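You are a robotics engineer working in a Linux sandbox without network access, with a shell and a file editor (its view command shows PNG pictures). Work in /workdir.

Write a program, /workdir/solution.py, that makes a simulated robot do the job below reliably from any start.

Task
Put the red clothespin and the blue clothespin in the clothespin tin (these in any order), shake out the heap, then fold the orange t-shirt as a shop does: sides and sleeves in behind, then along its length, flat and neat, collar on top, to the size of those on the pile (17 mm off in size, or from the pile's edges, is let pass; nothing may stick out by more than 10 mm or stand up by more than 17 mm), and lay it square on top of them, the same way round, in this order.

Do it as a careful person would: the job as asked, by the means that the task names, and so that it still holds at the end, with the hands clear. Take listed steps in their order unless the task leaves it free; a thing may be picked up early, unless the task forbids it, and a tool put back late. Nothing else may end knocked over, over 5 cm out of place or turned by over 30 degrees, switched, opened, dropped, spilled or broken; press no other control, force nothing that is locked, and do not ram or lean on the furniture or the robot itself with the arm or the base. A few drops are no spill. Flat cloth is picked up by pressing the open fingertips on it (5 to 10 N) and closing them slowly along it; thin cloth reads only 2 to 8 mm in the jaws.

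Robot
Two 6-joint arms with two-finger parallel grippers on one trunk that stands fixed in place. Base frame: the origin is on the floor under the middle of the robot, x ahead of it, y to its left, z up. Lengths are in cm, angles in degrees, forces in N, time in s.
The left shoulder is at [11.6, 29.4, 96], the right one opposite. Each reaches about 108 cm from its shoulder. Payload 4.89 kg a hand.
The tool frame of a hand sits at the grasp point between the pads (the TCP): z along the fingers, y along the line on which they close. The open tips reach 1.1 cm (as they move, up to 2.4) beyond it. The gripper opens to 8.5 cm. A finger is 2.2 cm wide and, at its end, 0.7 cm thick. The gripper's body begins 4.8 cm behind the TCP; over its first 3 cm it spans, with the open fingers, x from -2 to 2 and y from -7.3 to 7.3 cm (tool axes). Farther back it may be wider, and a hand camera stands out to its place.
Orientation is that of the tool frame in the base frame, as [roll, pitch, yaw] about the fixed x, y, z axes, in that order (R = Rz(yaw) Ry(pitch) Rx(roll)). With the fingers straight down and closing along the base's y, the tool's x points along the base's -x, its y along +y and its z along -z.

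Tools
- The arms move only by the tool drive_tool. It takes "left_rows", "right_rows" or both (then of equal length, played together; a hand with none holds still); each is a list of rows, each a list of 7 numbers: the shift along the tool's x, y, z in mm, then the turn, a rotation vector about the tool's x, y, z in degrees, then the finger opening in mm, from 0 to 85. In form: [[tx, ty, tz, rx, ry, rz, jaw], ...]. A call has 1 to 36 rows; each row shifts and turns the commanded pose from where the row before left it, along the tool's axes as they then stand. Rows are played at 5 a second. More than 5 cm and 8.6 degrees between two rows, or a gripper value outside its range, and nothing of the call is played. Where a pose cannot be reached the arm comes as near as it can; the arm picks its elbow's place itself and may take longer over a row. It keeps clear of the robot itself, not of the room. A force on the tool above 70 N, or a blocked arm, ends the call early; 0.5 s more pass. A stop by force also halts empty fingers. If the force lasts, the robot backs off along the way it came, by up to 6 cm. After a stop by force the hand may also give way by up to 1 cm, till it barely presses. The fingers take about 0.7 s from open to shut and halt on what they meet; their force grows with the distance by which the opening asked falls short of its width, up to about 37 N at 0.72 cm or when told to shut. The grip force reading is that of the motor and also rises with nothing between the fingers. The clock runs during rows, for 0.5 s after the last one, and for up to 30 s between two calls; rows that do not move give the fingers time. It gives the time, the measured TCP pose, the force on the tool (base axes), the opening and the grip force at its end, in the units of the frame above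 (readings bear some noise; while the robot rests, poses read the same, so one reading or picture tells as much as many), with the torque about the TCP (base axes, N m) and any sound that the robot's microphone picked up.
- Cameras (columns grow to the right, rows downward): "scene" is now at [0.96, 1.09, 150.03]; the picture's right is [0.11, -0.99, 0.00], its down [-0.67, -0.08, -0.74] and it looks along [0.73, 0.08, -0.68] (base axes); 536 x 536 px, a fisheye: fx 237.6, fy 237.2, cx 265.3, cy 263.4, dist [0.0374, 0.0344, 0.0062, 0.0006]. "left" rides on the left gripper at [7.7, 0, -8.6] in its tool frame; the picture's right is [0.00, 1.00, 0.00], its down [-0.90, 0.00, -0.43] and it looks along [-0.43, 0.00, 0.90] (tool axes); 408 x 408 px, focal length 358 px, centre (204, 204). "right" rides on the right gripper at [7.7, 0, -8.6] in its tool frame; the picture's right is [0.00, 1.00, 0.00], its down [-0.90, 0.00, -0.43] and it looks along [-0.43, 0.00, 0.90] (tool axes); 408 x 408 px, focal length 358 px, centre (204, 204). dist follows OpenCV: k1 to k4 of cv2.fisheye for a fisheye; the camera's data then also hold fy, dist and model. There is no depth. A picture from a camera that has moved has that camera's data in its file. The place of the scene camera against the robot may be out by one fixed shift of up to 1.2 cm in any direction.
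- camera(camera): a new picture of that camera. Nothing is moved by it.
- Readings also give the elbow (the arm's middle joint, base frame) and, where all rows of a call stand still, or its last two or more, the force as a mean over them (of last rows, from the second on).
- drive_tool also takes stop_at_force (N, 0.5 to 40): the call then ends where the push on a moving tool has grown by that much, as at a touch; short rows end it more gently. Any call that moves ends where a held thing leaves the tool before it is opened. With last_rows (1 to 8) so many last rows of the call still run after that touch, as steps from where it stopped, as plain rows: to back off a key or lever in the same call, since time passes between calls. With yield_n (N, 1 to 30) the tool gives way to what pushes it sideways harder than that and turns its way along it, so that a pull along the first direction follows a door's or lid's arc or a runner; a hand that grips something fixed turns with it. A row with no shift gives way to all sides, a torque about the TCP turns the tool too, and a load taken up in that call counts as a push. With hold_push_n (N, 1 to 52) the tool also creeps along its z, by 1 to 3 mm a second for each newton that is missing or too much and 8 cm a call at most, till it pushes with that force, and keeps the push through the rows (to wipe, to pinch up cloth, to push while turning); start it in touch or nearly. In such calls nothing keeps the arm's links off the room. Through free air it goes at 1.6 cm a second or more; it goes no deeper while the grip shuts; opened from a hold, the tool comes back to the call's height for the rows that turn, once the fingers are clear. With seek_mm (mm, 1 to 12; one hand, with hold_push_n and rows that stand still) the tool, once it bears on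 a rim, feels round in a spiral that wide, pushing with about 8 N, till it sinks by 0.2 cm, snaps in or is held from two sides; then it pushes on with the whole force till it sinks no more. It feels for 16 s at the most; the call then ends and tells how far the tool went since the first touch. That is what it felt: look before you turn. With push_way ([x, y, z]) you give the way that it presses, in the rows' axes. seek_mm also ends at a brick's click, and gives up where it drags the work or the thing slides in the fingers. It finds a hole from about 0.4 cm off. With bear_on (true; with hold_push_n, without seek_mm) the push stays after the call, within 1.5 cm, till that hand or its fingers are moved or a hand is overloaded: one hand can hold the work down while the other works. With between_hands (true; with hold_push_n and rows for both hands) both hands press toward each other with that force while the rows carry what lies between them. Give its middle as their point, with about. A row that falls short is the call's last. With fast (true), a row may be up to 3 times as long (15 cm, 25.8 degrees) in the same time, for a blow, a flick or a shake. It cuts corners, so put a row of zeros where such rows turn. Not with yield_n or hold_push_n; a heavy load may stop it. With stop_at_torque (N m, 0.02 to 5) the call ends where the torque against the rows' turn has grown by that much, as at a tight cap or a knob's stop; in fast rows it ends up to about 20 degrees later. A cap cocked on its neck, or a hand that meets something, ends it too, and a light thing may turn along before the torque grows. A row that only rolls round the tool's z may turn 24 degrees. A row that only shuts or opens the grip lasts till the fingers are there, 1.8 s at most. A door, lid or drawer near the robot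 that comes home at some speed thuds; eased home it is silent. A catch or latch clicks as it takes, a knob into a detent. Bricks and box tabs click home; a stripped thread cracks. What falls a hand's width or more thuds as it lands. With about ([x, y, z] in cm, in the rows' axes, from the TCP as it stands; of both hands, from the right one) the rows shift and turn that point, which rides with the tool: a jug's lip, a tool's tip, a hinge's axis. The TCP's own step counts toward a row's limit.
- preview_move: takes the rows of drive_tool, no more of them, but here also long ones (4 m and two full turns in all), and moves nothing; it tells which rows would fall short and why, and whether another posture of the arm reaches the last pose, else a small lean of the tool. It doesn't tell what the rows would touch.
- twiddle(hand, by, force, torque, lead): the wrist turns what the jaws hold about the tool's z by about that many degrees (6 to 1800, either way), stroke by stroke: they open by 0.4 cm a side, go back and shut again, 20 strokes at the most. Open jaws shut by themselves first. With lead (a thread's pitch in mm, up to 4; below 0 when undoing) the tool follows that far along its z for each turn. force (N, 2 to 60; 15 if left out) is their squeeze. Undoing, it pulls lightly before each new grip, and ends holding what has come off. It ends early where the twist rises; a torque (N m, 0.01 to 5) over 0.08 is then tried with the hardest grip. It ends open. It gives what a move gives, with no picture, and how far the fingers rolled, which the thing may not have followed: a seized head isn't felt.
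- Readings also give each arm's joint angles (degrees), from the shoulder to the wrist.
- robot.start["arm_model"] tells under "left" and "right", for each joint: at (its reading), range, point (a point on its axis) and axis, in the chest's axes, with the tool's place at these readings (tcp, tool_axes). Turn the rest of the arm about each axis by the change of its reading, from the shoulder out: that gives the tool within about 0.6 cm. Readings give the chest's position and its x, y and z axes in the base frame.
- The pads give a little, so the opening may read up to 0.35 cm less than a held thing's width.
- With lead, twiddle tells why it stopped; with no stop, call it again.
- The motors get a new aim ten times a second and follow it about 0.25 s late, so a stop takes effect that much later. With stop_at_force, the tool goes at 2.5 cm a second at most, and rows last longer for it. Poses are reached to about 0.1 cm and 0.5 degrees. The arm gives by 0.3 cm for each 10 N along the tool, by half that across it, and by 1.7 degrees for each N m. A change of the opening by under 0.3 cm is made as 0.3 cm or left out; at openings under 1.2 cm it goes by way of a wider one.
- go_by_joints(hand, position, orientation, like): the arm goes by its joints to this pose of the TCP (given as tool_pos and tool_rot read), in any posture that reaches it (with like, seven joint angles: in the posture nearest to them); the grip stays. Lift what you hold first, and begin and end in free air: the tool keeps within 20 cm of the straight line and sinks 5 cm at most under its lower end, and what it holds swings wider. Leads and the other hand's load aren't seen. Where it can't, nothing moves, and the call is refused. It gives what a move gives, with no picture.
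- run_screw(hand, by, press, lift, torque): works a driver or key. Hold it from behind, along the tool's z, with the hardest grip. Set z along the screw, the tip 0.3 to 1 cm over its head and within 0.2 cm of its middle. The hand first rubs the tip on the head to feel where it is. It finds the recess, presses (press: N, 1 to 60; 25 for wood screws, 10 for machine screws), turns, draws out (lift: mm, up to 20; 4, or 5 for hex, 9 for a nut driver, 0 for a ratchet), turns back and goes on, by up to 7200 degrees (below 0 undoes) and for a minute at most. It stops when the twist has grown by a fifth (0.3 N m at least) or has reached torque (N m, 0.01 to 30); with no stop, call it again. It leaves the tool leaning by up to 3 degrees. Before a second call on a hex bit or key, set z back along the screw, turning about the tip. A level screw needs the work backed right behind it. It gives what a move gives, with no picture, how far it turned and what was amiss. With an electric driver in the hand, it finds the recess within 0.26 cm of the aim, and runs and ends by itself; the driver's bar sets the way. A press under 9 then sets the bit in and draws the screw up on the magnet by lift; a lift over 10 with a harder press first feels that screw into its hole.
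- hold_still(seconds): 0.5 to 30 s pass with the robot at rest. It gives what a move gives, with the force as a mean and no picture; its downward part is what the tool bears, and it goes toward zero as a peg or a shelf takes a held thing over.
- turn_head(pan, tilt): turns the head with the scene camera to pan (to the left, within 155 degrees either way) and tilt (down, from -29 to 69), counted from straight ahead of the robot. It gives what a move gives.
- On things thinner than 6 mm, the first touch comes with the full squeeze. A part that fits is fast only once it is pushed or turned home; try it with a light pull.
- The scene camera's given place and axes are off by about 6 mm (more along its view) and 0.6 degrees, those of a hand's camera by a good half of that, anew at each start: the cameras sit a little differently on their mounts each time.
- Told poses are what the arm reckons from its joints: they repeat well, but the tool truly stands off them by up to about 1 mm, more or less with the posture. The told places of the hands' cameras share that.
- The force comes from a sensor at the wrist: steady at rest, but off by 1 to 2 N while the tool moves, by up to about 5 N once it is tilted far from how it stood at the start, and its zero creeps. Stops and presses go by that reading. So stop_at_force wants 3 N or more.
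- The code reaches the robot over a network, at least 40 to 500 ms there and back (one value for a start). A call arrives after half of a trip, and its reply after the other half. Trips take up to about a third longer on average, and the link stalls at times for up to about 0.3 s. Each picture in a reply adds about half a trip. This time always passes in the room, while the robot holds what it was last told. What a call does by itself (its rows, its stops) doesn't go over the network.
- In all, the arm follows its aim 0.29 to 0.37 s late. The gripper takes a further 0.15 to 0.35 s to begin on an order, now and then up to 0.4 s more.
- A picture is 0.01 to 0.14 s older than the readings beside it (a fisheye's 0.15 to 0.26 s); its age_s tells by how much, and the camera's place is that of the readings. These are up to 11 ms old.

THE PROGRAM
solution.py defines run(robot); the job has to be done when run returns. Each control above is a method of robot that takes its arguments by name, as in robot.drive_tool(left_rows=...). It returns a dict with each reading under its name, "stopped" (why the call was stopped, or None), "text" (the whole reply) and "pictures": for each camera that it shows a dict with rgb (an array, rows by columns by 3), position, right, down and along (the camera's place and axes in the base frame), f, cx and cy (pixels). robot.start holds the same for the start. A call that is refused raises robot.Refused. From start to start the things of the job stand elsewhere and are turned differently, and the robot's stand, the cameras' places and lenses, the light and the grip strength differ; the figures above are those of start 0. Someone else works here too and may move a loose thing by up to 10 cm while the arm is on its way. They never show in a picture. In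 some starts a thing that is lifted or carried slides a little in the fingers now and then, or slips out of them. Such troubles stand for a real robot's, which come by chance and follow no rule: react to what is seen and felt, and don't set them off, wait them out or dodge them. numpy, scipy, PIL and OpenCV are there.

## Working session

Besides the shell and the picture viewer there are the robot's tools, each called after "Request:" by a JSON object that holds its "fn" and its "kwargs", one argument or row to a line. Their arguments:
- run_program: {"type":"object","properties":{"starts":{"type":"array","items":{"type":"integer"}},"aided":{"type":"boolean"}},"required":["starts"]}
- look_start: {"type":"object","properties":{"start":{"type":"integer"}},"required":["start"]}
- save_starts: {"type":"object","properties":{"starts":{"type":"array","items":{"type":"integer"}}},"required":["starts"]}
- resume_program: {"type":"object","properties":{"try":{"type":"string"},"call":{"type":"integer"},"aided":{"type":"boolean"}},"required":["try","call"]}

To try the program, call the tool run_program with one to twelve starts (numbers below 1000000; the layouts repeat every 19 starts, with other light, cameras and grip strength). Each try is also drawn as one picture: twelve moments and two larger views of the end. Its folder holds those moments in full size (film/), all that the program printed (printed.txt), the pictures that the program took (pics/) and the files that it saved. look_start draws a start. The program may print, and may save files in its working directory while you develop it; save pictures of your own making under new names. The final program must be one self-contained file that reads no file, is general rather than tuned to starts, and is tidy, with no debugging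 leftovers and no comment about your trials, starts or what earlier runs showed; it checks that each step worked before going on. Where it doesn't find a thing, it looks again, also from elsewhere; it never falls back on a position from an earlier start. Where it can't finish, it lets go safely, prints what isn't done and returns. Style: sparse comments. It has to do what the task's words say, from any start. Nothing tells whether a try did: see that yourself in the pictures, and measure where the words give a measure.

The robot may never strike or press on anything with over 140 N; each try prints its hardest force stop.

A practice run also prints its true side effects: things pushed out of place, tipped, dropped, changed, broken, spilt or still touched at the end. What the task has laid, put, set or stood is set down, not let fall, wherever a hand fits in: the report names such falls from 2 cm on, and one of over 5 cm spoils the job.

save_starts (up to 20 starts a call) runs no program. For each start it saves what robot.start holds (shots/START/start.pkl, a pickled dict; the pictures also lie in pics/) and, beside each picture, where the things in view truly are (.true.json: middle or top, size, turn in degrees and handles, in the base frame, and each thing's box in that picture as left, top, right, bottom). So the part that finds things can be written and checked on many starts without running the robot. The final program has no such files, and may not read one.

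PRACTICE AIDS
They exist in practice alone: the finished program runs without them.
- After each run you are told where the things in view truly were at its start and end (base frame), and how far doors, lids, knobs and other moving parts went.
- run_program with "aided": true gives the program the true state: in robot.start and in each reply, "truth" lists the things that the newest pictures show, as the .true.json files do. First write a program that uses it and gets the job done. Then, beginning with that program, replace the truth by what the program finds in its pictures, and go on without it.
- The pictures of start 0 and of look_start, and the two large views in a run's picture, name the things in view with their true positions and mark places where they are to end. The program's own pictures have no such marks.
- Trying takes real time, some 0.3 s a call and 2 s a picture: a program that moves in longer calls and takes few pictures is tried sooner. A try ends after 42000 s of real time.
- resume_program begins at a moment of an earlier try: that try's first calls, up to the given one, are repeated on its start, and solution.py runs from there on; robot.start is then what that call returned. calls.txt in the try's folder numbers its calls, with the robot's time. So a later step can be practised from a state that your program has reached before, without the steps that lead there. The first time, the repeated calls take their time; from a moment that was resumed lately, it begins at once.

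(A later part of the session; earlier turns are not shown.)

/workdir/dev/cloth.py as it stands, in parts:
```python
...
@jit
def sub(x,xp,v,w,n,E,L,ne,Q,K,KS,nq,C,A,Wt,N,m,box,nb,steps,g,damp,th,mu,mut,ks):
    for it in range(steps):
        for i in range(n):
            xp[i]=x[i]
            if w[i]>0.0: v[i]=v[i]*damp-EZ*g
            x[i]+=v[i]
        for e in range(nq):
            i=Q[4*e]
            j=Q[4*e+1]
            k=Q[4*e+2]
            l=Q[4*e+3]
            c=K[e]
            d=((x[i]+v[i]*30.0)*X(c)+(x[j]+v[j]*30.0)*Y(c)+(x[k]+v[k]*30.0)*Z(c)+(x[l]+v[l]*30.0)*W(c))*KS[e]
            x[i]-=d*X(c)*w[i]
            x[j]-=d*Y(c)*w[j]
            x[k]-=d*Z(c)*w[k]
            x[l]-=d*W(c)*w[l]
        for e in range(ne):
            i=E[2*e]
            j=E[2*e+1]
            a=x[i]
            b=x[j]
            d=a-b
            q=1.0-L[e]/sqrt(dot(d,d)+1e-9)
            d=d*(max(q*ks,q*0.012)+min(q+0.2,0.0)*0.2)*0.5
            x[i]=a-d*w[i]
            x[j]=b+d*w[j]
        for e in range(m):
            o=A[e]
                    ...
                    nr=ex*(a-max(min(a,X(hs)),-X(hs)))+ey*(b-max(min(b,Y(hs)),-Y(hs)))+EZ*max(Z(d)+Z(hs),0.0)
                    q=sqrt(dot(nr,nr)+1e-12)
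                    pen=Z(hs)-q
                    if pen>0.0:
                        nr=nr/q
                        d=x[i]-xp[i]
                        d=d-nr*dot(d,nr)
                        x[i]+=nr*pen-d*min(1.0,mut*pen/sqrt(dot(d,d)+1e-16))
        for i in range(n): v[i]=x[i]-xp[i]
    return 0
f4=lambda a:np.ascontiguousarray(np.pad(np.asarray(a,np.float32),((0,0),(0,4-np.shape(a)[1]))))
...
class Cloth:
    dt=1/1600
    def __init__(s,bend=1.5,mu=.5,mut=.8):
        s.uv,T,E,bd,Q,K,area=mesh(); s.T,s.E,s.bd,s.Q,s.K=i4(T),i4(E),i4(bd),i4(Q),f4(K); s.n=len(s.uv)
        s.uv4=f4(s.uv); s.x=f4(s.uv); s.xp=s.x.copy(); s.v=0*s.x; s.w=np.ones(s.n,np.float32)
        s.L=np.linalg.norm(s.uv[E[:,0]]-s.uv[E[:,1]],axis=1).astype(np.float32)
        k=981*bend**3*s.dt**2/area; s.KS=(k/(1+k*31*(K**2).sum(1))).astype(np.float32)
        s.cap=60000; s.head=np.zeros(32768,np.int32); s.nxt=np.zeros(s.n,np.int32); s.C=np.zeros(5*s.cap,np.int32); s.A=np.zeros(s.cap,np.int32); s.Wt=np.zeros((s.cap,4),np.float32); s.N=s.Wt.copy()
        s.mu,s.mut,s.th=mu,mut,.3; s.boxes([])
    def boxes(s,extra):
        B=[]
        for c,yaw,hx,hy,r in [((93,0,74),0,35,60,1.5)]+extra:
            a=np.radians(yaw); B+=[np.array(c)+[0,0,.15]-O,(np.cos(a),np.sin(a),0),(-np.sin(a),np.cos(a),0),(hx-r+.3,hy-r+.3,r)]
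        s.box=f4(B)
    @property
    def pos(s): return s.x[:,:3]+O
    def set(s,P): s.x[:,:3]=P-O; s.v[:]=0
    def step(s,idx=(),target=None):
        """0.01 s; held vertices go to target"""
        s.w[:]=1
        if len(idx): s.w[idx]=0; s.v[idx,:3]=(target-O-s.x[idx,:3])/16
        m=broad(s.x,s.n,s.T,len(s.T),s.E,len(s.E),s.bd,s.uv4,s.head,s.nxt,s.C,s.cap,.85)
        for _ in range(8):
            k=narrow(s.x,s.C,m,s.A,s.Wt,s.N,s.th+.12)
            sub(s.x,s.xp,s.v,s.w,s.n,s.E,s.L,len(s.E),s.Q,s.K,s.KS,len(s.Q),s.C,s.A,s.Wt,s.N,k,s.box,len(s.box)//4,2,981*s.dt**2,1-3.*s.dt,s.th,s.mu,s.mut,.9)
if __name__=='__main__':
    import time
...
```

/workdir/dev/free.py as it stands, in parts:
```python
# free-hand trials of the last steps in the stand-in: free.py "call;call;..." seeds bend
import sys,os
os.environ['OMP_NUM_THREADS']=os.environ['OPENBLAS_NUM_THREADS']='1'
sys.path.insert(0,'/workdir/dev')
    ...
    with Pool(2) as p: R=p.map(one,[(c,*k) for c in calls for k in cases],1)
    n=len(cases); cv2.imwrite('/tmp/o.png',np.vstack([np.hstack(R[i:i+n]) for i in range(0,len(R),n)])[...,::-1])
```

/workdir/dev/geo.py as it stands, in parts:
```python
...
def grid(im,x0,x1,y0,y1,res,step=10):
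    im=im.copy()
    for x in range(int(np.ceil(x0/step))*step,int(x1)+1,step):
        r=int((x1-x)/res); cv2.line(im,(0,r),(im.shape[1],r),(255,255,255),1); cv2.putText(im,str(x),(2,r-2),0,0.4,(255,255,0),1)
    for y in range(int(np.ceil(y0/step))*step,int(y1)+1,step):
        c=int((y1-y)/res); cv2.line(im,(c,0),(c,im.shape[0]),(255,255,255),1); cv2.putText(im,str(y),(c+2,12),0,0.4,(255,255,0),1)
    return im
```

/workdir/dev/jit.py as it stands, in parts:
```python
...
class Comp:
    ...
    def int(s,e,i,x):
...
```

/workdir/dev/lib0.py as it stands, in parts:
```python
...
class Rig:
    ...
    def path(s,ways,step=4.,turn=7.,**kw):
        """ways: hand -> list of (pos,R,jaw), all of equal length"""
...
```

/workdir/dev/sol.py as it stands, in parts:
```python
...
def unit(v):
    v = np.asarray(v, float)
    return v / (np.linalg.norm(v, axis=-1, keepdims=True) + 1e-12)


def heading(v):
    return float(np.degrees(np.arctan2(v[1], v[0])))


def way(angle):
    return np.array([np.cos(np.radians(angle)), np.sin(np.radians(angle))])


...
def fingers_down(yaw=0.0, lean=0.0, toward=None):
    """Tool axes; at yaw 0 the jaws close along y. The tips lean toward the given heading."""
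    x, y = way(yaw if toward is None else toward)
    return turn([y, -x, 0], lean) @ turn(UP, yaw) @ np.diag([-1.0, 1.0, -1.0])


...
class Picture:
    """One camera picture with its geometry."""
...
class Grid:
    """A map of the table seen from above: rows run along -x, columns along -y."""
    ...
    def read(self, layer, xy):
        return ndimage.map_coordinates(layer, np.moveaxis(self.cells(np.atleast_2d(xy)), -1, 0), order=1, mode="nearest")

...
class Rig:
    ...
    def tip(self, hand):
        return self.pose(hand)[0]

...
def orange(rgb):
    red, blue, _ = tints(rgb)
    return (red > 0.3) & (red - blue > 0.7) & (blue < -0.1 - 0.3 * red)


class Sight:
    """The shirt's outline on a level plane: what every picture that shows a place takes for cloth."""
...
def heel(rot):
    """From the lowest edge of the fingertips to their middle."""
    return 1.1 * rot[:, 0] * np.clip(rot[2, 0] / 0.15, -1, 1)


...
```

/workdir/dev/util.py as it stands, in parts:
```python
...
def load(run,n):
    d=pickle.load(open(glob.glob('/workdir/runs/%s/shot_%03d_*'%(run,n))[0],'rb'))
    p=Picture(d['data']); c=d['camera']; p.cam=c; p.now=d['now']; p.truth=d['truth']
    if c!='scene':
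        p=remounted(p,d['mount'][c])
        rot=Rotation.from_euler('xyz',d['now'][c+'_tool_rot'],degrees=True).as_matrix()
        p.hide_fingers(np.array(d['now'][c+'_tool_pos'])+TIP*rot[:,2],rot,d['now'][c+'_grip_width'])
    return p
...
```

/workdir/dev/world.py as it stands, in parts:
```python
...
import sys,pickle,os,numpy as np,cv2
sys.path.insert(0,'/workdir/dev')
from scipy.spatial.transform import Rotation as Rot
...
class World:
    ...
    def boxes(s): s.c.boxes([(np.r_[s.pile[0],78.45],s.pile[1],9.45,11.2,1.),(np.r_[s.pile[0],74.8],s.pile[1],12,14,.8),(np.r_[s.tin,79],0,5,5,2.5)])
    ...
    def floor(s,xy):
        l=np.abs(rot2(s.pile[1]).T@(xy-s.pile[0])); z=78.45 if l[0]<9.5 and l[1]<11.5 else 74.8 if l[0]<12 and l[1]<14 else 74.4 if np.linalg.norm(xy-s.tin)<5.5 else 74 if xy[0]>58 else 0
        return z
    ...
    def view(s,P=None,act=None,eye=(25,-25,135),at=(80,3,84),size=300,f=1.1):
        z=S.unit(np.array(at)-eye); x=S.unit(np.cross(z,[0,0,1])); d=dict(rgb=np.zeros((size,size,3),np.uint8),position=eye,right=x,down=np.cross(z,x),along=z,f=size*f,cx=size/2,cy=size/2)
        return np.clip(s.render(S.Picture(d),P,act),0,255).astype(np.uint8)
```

```bash
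cd /workdir/dev; python3 - <<'E'
s=open('cloth.py').read()
s=s.replace("box,nb,steps,g,damp,th,mu,mut,ks):","box,nb,caps,nc,steps,g,damp,th,mu,mut,ks):")
s=s.replace("        for i in range(n): v[i]=x[i]-xp[i]\n","""        for k in range(nc):
            ey=caps[4*k+2]
            caps[4*k]+=ey
            c=caps[4*k]
            ex=caps[4*k+1]
            hs=caps[4*k+3]
            for i in range(n):
                d=x[i]-c
                nr=d-ex*max(min(dot(d,ex),X(hs)),0.0)
                q=sqrt(dot(nr,nr)+1e-12)
                pen=min(Y(hs)-q,0.03)
                if pen>0.0 and w[i]>0.0:
                    nr=nr/q
                    d=x[i]-xp[i]-ey
                    d=d-nr*dot(d,nr)
                    x[i]+=nr*pen-d*min(1.0,Z(hs)*pen/sqrt(dot(d,d)+1e-16))
        for i in range(n): v[i]=x[i]-xp[i]
""")
s=s.replace("s.box,len(s.box)//4,2,","s.box,len(s.box)//4,s.caps,s.nc,2,").replace("s.mu,s.mut,s.th=mu,mut,.3; s.boxes([])","s.mu,s.mut,s.th=mu,mut,th; s.boxes([]); s.caps=np.zeros((64,4),np.float32); s.nc=0").replace("mu=.5,mut=.8):","mu=.5,mut=.8,th=.3):")
s=s.replace("    @property\n    def pos","""    def fingers(s,L):
        \"\"\"(end, direction, shift in 0.01 s, radius, friction)\"\"\"
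        s.nc=len(L)
        for k,(a,d,v,r,mu) in enumerate(L): s.caps[4*k:4*k+4,:3]=[a-O,d,v/16,(6,r,mu)]
    def gathered(s,tip,R,j,rng,more=.25):
        \"\"\"vertices that a pinch takes, with their places in the tool before and after\"\"\"
        P=s.pos; L=(P-tip)@R; H=j/20+.35; ex=np.r_[R[:2,0],0]; ex/=np.linalg.norm(ex); ey=np.cross([0,0,1],ex); ey*=np.sign(ey@R[:,1]); A,B=(P-tip)@ex,(P-tip)@ey
        A=A-np.clip(R[2,0]/.15,-1,1)*-1.1*(R[:,0]@ex)*.7
        i=np.where((np.abs(A)<1.15)&(np.abs(B)<H+.9)&(P[:,2]>tip[2]-3.5))[0]; sheets=[]
        from scipy.sparse.csgraph import connected_components
        if not len(i): return i,L[i],L[i]
        N=np.zeros_like(P); F=np.cross(P[s.T[:,1]]-P[s.T[:,0]],P[s.T[:,2]]-P[s.T[:,0]]); [np.add.at(N,s.T[:,k],F) for k in range(3)]
        n,lab=connected_components((np.linalg.norm(s.uv[i,None]-s.uv[i],axis=2)<2.1)&(N[i,2,None]*N[i,2]>0))
        sheets=sorted((i[lab==k] for k in range(n)),key=lambda g:-P[g,2].mean()); free={1,-1}; take=[]
        for g in sheets:
            if free or rng.random()<more: take+=list(g)
            else: break
            free-={sg for sg in(1,-1) if (B[g]*sg).max()>H-.45}
        i=np.array(take); k=np.abs(B[i])<H; i=i[k] if k.any() else i[[np.argmin(np.abs(B[i]))]]
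        a=L[i]; up=np.minimum(P[i,2]-P[i,2].min(),2)*.3; b=np.zeros((len(i),3))
        b=(A[i,None]*ex+(np.clip(B[i]/.5,-1,1)*(.16+up*.5))[:,None]*ey+((H-np.abs(B[i]))*.85+up+.2)[:,None]*[0,0,1.]-[0,0,1.1*abs(R[2,0])])@R
        return i,a,b
    @property
    def pos""")
open('cloth.py','w').write(s)
E
cat > fh.py <<'E'
# free-hand trials: fh.py file.py "call;call" "[(seed,bend),..]"   shirt frame: +x hem->collar
import sys,os,pickle,hashlib
os.environ['OMP_NUM_THREADS']=os.environ['OPENBLAS_NUM_THREADS']='1'
sys.path.insert(0,'/workdir/dev')
from world import *
from multiprocessing import Pool
OR=np.array([68.,0,74]); way=S.way
def rot(closing,lean=(0,0)): return S.fingers_down(closing-90,np.linalg.norm(lean),S.heading(lean))
class F:
    def __init__(s,seed,bend):
        s.rng=r=np.random.default_rng(seed); s.seed,s.bend=seed,bend
        s.w=w=World.__new__(World); w.c=s.c=c=Cloth(bend=bend,mu=r.uniform(.4,.6),mut=r.uniform(.7,.95),th=.26)
        w.table=np.ones((700,1200,3),np.float32)*np.float32([78,100,82]); w.tin=np.array([90,150.]); w.pile=(np.array([90.,-145]),-90); w.pins={}; w.act={}
        c.set(np.c_[c.uv[:,1],c.uv[:,0],np.full(c.n,.2)]+OR); s.ims=[]; s.H=[]; s.base=0; s.film=False; s.n=0
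    def tick(s):
        for h in s.H:
            h['m']+=(h['p']-h['m'])*.13; h['q']+=(h['m']-h['q'])*.13; h['u']=min(h['u']+.025,1)
        s.n+=1
        if s.film and s.n%s.film==0: s.snap(True)
        if not s.H: return s.c.step()
        s.c.step(np.concatenate([h['i'] for h in s.H]),np.vstack([OR+h['q'][:3]+(h['a']+(h['b']-h['a'])*h['u'])@rot(h['q'][3],h['q'][4:]).T for h in s.H]))
    def wait(s,t=.4):
        for _ in range(int(t*100)): s.tick()
    def pinch(s,ps,jaw=22,follow=None,noise=.15):
        """ps: (x,y,closing,lean x,lean y)"""
        s.H=[]
        for k,p in enumerate(ps):
            R=rot(p[2],p[3:]); xy=np.array(p[:2])+s.rng.normal(0,noise,2); tip=np.r_[xy,s.base+.1]+S.heel(R); i,a,b=s.c.gathered(OR+tip,R,jaw,s.rng); hl=S.heel(R)@R
            q=np.r_[xy,s.base+.1,p[2:]]; h=dict(p=q.copy(),m=q.copy(),q=q.copy(),i=i,a=a+hl,b=b+hl-(S.heel(R)*[1,1,0])@R*.7,u=0); s.H.append(h)
            if follow is not None: h['p'][:2]+=np.array(follow[k])*jaw/20
        s.wait(.6); return [h['p'].copy() for h in s.H]
    def go(s,*rows,speed=15):
        for row in rows:
            A=np.array([h['p'] for h in s.H]); B=np.array(row,float); n=int(100*max(np.linalg.norm((B-A)[:,:3],axis=1).max()/speed,np.linalg.norm((B-A)[:,3:],axis=1).max()/41*min(1,25/speed)))+1
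            for k in range(1,n+1):
                for h,a,b in zip(s.H,A,B): h['p']=a+(b-a)*k/n
                s.tick()
    def release(s): s.wait(.4); s.H=[]; s.wait(.6)
    def push(s,paths,speed=8,r=.9,mu=1.,d=(0,0,1)):
        paths=np.array(paths,float)+OR+[0,0,r]
        for a,b in zip(paths.swapaxes(0,1),paths.swapaxes(0,1)[1:]):
            n=int(np.linalg.norm(b-a,axis=1).max()/speed*100)+1
            for k in range(n): s.c.fingers([(p+(q-p)*k/n,S.unit(d),(q-p)/n,r,mu) for p,q in zip(a,b)]); s.tick()
        s.c.fingers([]); s.wait(.4)
    def snap(s,side=False,under=False):
        P=s.c.pos; c=(P.min(0)+P.max(0))/2
        if under: P=(P-c)*[1,-1,-1]+c+[0,0,3]
        k=max(1,np.ptp(P,axis=0).max()/27)
        s.ims.append(s.w.view(P,eye=c+k*np.array([-14,-34,12] if side else [-.5,0,60]),at=c,size=200,f=1.15 if side else 1.9))
    def cached(s,call):
        f='/tmp/fh/%s_%d_%g.pkl'%(hashlib.md5(call.encode()).hexdigest()[:8],s.seed,s.bend); os.makedirs('/tmp/fh',exist_ok=True)
        if not os.path.exists(f): eval(call,globals(),{'f':s}); pickle.dump(s.c.pos,open(f+str(os.getpid()),'wb')); os.rename(f+str(os.getpid()),f)
        s.c.set(pickle.load(open(f,'rb'))); s.ims=[]; s.rng=np.random.default_rng(s.seed+len(call))
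    @property
    def P(s): return s.c.pos-OR
    def size(s):
        P=s.P; uv=s.c.uv; u0=P[:,0].min(); L=np.ptp(P[:,0]); W=[round(float(np.ptp(P[(P[:,0]>=u0+a*L/3)&(P[:,0]<u0+(a+1)*L/3),1])),1) for a in range(3)]
        top={}
        for k,z in zip(map(tuple,np.floor(P[:,:2]/1.6).astype(int)),P[:,2]-s.base): top[k]=max(top.get(k,-9),z)
        t=np.array(list(top.values())); hull=cv2.convexHull(P[(uv[:,1]>19)&(np.abs(uv[:,0])<10),:2].astype(np.float32))
        out=max(-cv2.pointPolygonTest(hull,(float(x),float(y)),True) for x,y in P[:,:2])
        return dict(u=u0,v=(P[:,1].max()+P[:,1].min())/2,L=L,W=np.ptp(P[:,1]),w0=W[0],w1=W[1],w2=W[2],out=out,med=np.median(t),top=t.max())
exec(open(sys.argv[1]).read())
def one(a):
    call,seed,bend=a; f=F(seed,bend); eval(call); return f.size(),f.ims
if __name__=='__main__':
    calls=sys.argv[2].split(';'); cases=eval(sys.argv[3]); n=len(cases); fmt=lambda d:' '.join('%s %.1f'%kv for kv in d.items()); rows=[]
    with Pool(2) as p:
        it=p.imap(one,[(c,*k) for c in calls for k in cases],1)
        for c in calls:
            R=[next(it) for _ in cases]; print(c)
            if n<=2:
                for k,(d,_) in zip(cases,R): print('   ',k,fmt(d))
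            else: print('   ',' '.join('%s %.1f~%.1f'%(k,np.mean([d[k] for d,_ in R]),np.std([d[k] for d,_ in R])) for k in R[0][0]),'W',[round(float(d['W']),1) for d,_ in R],flush=True)
            ims=sum((i for _,i in R),[])
            for k in range(0,len(ims),9): rows.append(np.hstack(ims[k:k+9]))
    if rows: W=max(r.shape[1] for r in rows); cv2.imwrite(os.environ.get('PNG','/tmp/o.png'),np.vstack([np.pad(r,((0,0),(0,W-r.shape[1]),(0,0))) for r in rows])[...,::-1])
E
cat > moves.py <<'E'
def arc(f,starts,ends,h,lean0,lean1,speed=15,lead=0.):
    rows=[]
    for a in(0,25,50,90,130,155,180):
        c,sn=way(a); sh=(1-c)/2
        rows.append([np.r_[p[:2]+sh*(e[:2]-p[:2]),max(p[2]+.9+sh*(e[2]-p[2]-.9),hh*sn+f.base),p[3],lean0+min(sh+lead*sn,1)*(lean1-lean0)] for p,e,hh in zip(starts,ends,h)])
    f.go(*rows,speed=speed)
def side(f,sd,w=(18,18),closing=90,p0=0,p1=35,h=9,k=.7,level=2,cuff=(-.3,-2.1),jaw=22,loop=.8,speed=15,over=0,down=0):
    inw=np.array([0,-sd]); pts=[(S.CUFF+cuff)*[1,sd],(S.HEM+(1.5,-1.4))*[1,sd]]
    st=f.pinch([(*p,closing,*(p0*inw)) for p in pts],jaw,[inw*(closing==90)]*2)
    n=S.unit([(w[1]-w[0])/2/41,-sd]); reach=[(np.array([0,sd*w[0]/2])-p[:2])@n-loop/2 for p in st]
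    ends=[np.r_[p[:2]+2*r*n,level] for p,r in zip(st,reach)]; ends[0][0]-=down
    arc(f,st,ends,[min(k*r,h) for r in reach],p0*inw,-p1*inw,speed); f.release()
def sides(f,**k): side(f,-1,**k); f.snap(); side(f,1,**k); f.snap(); f.snap(True)
def edge(f,u0,u1,sd): P=f.P; return sd*(sd*P[(P[:,0]>u0)&(P[:,0]<u1),1]).max()
def L(f,kind='side',length=22.4,p0=20,p1=35,h=11,level=3,jaw=28,outside=.6,loop=1.6,speed=15,squeeze=0,u=1.3):
    e=np.array([1.,0]); E=[edge(f,0,3,sd) for sd in(1,-1)]
    if kind=='side': st=f.pinch([(u,y-sd*(jaw/20-outside),90,p0,0) for y,sd in zip(E,(1,-1))],jaw,[(0,-1),(0,1)])
    if kind=='end': p0=0; st=f.pinch([(jaw/20-outside,y-sd*1.6,0,0,0) for y,sd in zip(E,(1,-1))],jaw,[e,e])
    if kind=='top': st=f.pinch([(1.5,y-sd*1.5,-sd*40,0,0) for y,sd in zip(E,(1,-1))],22)
    x=43.4-length-loop/2; arc(f,st,[np.array([2*x-p[0],p[1]-np.sign(p[1])*squeeze,level]) for p in st],[h,h],p0*e,-p1*e,speed); f.release(); f.snap()
def N(f,within=4,jaw=36,outside=.8,p0=22,p1=60,pm=40,beyond=1,speed=12,bite=2.7,path=((1,1),(.7,.8),(.3,.45),(.05,.15),(0,0)),end=1.8,widen=0,hang=1.2,pile=True,snap=True):
    u0=f.P[:,0].min(); long=np.ptp(f.P[:,0]); E=[edge(f,u0,u0+4,sd) for sd in(1,-1)]
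    st=f.pinch([(u0+jaw/20-outside,y-sd*within,0,0,0) for y,sd in zip(E,(1,-1))],jaw,[(.7,0)]*2); half=(st[0][1]-st[1][1])/2+widen; x0=st[0][0]
    at=lambda x,z,p:[(x,sd*half,z,0,p-p0,0) for sd in(1,-1)]
    f.go(at(x0+1,4,p0),at(u0+long/2,long-4,0),at(u0+long/2,long+6,-pm),speed=20)
    c=u0+long/2+long/2; 
    if pile: f.c.boxes([(OR+(c,0,4.45),0,11.2,9.45,1.)]); f.w.pile=(OR[:2]+(c,0),-90); f.base=4.45
    f.wait(hang); snap and f.snap(True); droop=pm/22; over=c-long/2+droop-beyond; top=f.base+long-bite-droop/2; fin=c+long/2-bite
    f.go(*[at(fin+a*(over-fin),f.base+end+b*(top-f.base-end),-(pm+(1-b)*(p1-pm))) for a,b in path],speed=speed); f.release(); f.snap(); snap and f.snap(under=True)
    f.c.x[:,0]-=c-long/2
E
time python3 fh.py moves.py "sides(f),L(f,'top'),N(f);sides(f),L(f,'side'),N(f);sides(f),L(f,'end'),N(f)" "[(1,1.1),(2,1.3)]"
```

```text
sides(f),L(f,'top'),N(f)
    (1, 1.1) u -0.8 v -0.3 L 22.3 W 20.5 w0 20.3 w1 20.3 w2 18.8 out 1.3 med 1.4 top 3.2
    (2, 1.3) u 1.2 v 0.7 L 22.1 W 20.2 w0 20.2 w1 19.4 w2 18.0 out 1.2 med 1.2 top 2.7
sides(f),L(f,'side'),N(f)
    (1, 1.1) u 1.0 v 0.0 L 21.1 W 20.9 w0 20.9 w1 20.1 w2 18.1 out 1.2 med 1.4 top 2.9
    (2, 1.3) u 1.0 v -0.1 L 21.4 W 20.5 w0 20.5 w1 20.1 w2 18.0 out 1.2 med 1.3 top 2.8
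sides(f),L(f,'end'),N(f)
    (1, 1.1) u 0.8 v 1.0 L 22.2 W 19.9 w0 19.7 w1 19.8 w2 19.4 out 0.7 med 1.2 top 2.9
    (2, 1.3) u 1.3 v -0.0 L 22.6 W 21.0 w0 21.0 w1 20.8 w2 18.1 out 1.1 med 1.2 top 2.7
real	0m35.508s
user	1m4.810s
sys	0m0.359s
```

View /tmp/o.png

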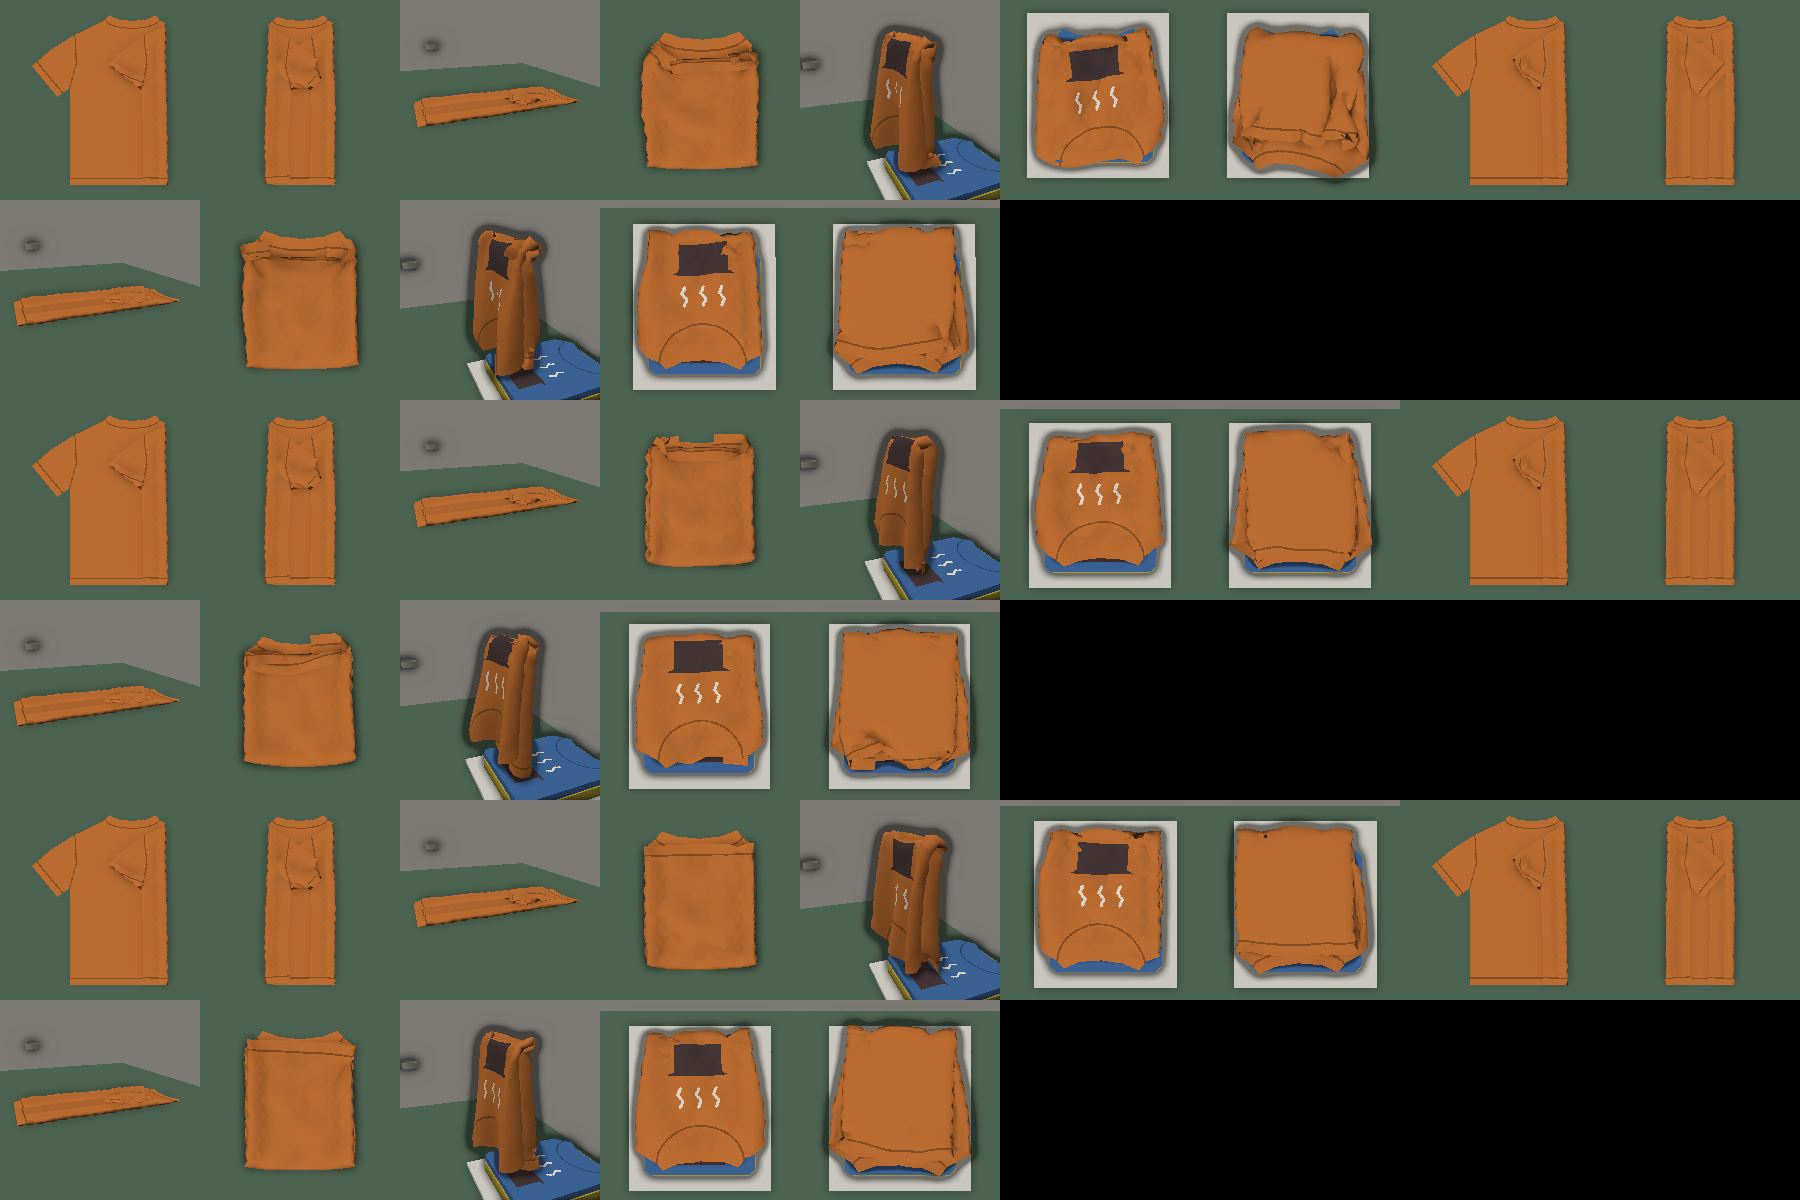

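```bash
cd /workdir/dev; cat util.py | head -40; cat > /tmp/st.py <<'E'
import sys,pickle,glob; sys.path.insert(0,'/workdir/dev')
from sol import *
def load(d,n):
    s=pickle.load(open(glob.glob('%s/shot_%03d_*'%(d,n))[0],'rb')); return Picture(s['data']),s
def relief(pics,grid,levels,sh=(0,0)):
    sc=[]
    for z in levels:
        I=[]
        for k,p in enumerate(pics):
            g=np.log(grid.view(p,z)[0].sum(-1)+10); g=cv2.GaussianBlur(g,(0,0),.8)-cv2.GaussianBlur(g,(0,0),3); g=g/np.sqrt(cv2.GaussianBlur(g*g,(0,0),3)+1e-5); I.append(np.roll(g,sh,(0,1)) if k else g)
        sc.append(cv2.GaussianBlur(I[0]*I[1],(0,0),4))
    sc=ndimage.gaussian_filter1d(np.array(sc),.7,axis=0); return levels[sc.argmax(0)],sc.max(0)
out=[]
for d,n,base in (('1',17,0),('1',23,0),('5',23,0),('1',27,0),('1',41,4.45),('5',41,4.45)):
    d='/workdir/runs/008_start'+d; (a,s),(b,_)=load(d,n if n!=17 else 19),load(d,n+1 if n!=17 else 20); c=Sight([a,b],base+.5).middle; g=Grid((c[0]-16,c[0]+16,c[1]-24,c[1]+24),.13)
    lv=np.arange(-.6,7,.15)+base; m=orange(g.view(a,base+1)[0])
    best=max(range(-6,7),key=lambda k:relief([a,b],g,lv[::2],(k,0))[1][m].mean()); z,q=relief([a,b],g,lv,(best,0)); z=z-base
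    print(n,best,q[m].mean(),np.percentile(z[m&(q>.45)],[5,25,50,75,95]).round(1),'table',np.median(z[~m&(q>.5)]))
    col=cv2.applyColorMap(np.clip(z/5*255,0,255).astype(np.uint8),cv2.COLORMAP_TURBO); col[q<.4]=0
    out.append(np.vstack([g.view(a,base+1)[0][...,::-1].astype(np.uint8)[:240,:360],col[:240,:360]]))
cv2.imwrite('/tmp/o.png',np.vstack([np.hstack(out[:3]),np.hstack(out[3:])]))
E
python3 /tmp/st.py
```

```text
import sys,glob;sys.path.insert(0,'/workdir/dev')
from sol import *
def load(run,n):
    d=pickle.load(open(glob.glob('/workdir/runs/%s/shot_%03d_*'%(run,n))[0],'rb'))
    p=Picture(d['data']); c=d['camera']; p.cam=c; p.now=d['now']; p.truth=d['truth']
    if c!='scene':
        p=remounted(p,d['mount'][c])
        rot=Rotation.from_euler('xyz',d['now'][c+'_tool_rot'],degrees=True).as_matrix()
        p.hide_fingers(np.array(d['now'][c+'_tool_pos'])+TIP*rot[:,2],rot,d['now'][c+'_grip_width'])
    return p
def save(ims,cols,out='/tmp/o.png'):
    ims=[np.clip(i,0,255).astype(np.uint8) for i in ims]
    ims=[np.dstack([i]*3) if i.ndim==2 else i for i in ims]
    H=max(i.shape[0] for i in ims);W=max(i.shape[1] for i in ims)
    ims=[np.pad(i,((0,H-i.shape[0]),(0,W-i.shape[1]),(0,0))) for i in ims]
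    ims+=[ims[0]*0]*(-len(ims)%cols)
    cv2.imwrite(out,np.vstack([np.hstack(ims[i:i+cols]) for i in range(0,len(ims),cols)])[...,::-1])
def px(grid,xy): 
    c=grid.cells(np.asarray(xy)[...,:2]); return np.round(c[...,::-1]).astype(int)
MOUNTS=pickle.load(open('/workdir/dev/mounts.pkl','rb'))
def old_sight(r,n):
    return Sight([remounted(p,MOUNTS[r][p.cam]) for p in (load('005_start%d'%r,n-2),load('005_start%d'%r,n-1))])
def draw(s,pose=None,text='',box=(52,116,-22,52),scale=1):
    im=np.clip(s.rgb,0,255).astype(np.uint8).copy(); g=s.grid
    cv2.polylines(im,[px(g,s.edge)],1,(0,255,255),1)
    if pose is not None:
        for p,d in zip(px(g,placed(SEAM,pose)),s.misfit(pose)[0]): cv2.circle(im,tuple(map(int,p)),1,(0,255,0) if d<1 else (255,0,255),-1)
    a,b=px(g,(box[1],box[3])),px(g,(box[0],box[2])); im=cv2.resize(im[a[1]:b[1],a[0]:b[0]],None,fx=scale,fy=scale,interpolation=cv2.INTER_AREA)
    for i,t in enumerate(text.split('\n')): cv2.putText(im,t,(3,14+15*i),0,0.45,(255,255,0),1)
    return im
17 0 0.5503917 [0.3 0.5 0.6 1.2 4.5] table 0.7500000000000001
23 0 0.5284615 [0.5 1.1 1.4 2.1 4.5] table 1.2000000000000002
23 -5 0.48733777 [0.8 1.8 2.3 3.2 4.8] table 1.5000000000000004
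27 0 0.43885317 [0.5 1.5 2.3 3.6 5.3] table 0.7500000000000001
41 0 0.60994583 [1.5 2.6 3.  3.4 4. ] table 1.7999999999999998
41 -1 0.6046881 [1.7 3.  3.6 4.4 5.3] table 1.9500000000000002
```

View /tmp/o.png

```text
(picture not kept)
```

```bash
cd /workdir/dev; sed -i 's/th=.26)/th=float(os.environ.get("TH",.4)))/' fh.py; cat >> moves.py <<'E'
def prof(f):
    P=f.P; m=(P[:,0]>5)&(P[:,0]<15); print(f.bend,[round(float(P[m&(np.abs(P[:,1]-y)<.6),2].max()),1) for y in range(0,9)],'top',P[:,2].max().round(1))
E
time python3 fh.py moves.py "sides(f),prof(f),L(f,'side'),N(f)" "[(1,1.2),(2,1.5),(3,1.8),(4,2.1)]"
```

```text
sides(f),prof(f),L(f,'side'),N(f)
    u 1.5~0.1 v 0.2~0.3 L 21.6~0.3 W 21.9~0.6 w0 21.9~0.6 w1 21.1~0.9 w2 18.9~0.7 out 1.9~0.2 med 1.5~0.1 top 3.0~0.2 W [22.6, 22.1, 22.0, 21.0]
1.2 [0.2, 0.2, 0.2, 0.5, 0.5, 0.5, 0.5, 0.9, 1.3] top 2.1
1.8 [0.2, 0.2, 0.5, 0.5, 0.5, 0.7, 1.1, 1.3, 1.5] top 1.8
1.5 [0.2, 0.2, 0.2, 0.5, 0.5, 0.6, 0.7, 1.2, 1.5] top 1.5
2.1 [0.2, 0.2, 0.5, 0.5, 0.6, 0.8, 1.3, 1.5, 1.7] top 1.8
real	0m19.167s
user	0m35.694s
sys	0m0.285s
```

View /tmp/o.png

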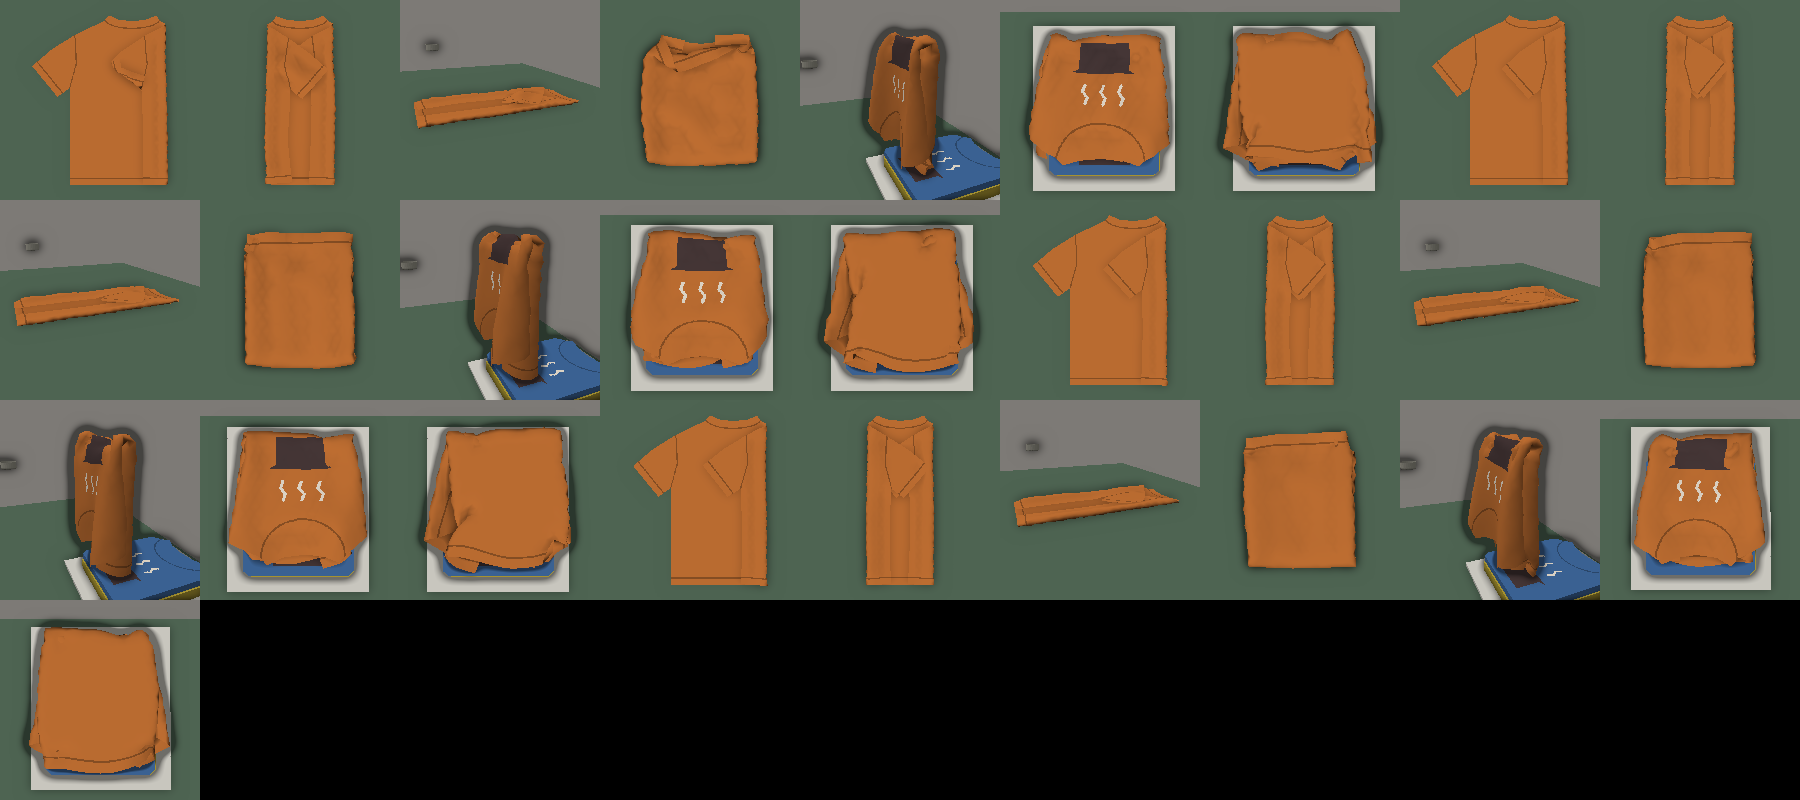

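```bash
cd /workdir/dev; python3 - <<'E'
s=open('cloth.py').read()
s=s.replace("steps,g,damp,th,mu,mut,ks):","steps,g,damp,th,mu,mut,ks,kc,K0,ky):")
s=s.replace("+(x[l]+v[l]*30.0)*W(c))*KS[e]\n","""+(x[l]+v[l]*30.0)*W(c))*KS[e]
            if ky>0.0:
                nr=cross(x[j]-x[i],x[l]-x[k])
                nr=nr/sqrt(dot(nr,nr)+1e-4)
                q=dot(x[i]*X(c)+x[j]*Y(c)+x[k]*Z(c)+x[l]*W(c),nr)
                pen=max(min(q-K0[e],ky),0.0-ky)
                K0[e]=q-pen
                d=d+nr*pen*KS[e]*6.0
""")
s=s.replace("q*0.012","q*kc").replace("s.mu,s.mut,.9)","s.mu,s.mut,.9,s.kc,s.K0,s.ky)").replace("th=.3):","th=.3,kc=.012,ky=0.):").replace("s.nc=0\n","s.nc=0; s.kc=kc; s.ky=float(ky); s.K0=np.zeros(len(Q),np.float32)\n",1)
open('cloth.py','w').write(s)
s=open('fh.py').read()
s=s.replace("Cloth(bend=bend,mu=r.uniform(.4,.6),mut=r.uniform(.7,.95),th=float(os.environ.get(\"TH\",.4)))","Cloth(**{**dict(mu=r.uniform(.5,.7),mut=r.uniform(.7,.95),th=.38),**KINDS[bend]})").replace("%d_%g.pkl","%d_%s.pkl")
s=s.replace("class F:","KINDS=dict(a=dict(bend=1.2),b=dict(bend=1.1,kc=.3),c=dict(bend=1.1,ky=.25),d=dict(bend=.9,kc=.8),e=dict(bend=1.1,kc=.15,ky=.12),f=dict(bend=1.4,kc=.1,mu=1.))\nclass F:")
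open('fh.py','w').write(s)
E
time python3 fh.py moves.py "sides(f),prof(f),L(f,'top'),N(f),f.snap(True),f.snap(True)" "[(1,k) for k in 'abcdef']"
```

```text
sides(f),prof(f),L(f,'top'),N(f),f.snap(True),f.snap(True)
    u 1.3~1.0 v 0.1~0.6 L 21.0~1.4 W 21.5~0.9 w0 21.1~1.2 w1 21.0~0.7 w2 19.9~0.7 out 2.6~1.2 med 2.4~0.9 top 4.5~0.9 W [20.7, 21.9, 21.5, 20.5, 21.3, 23.2]
a [0.2, 0.2, 0.2, 0.5, 0.5, 0.5, 0.5, 0.9, 1.3] top 2.1
d [0.4, 0.4, 0.2, 0.5, 3.2, 4.7, 4.7, 3.6, 2.7] top 4.7
e [0.2, 0.2, 0.2, 0.6, 0.5, 0.5, 0.7, 1.6, 1.8] top 2.6
b [0.2, 0.2, 0.5, 0.5, 0.5, 0.6, 1.3, 2.0, 2.0] top 2.2
c [0.2, 0.2, 0.2, 0.8, 0.5, 0.7, 0.8, 1.2, 1.4] top 1.8
f [0.2, 0.2, 0.2, 0.5, 0.5, 0.6, 0.8, 1.5, 1.8] top 2.1
real	0m27.496s
user	0m53.241s
sys	0m0.171s
```

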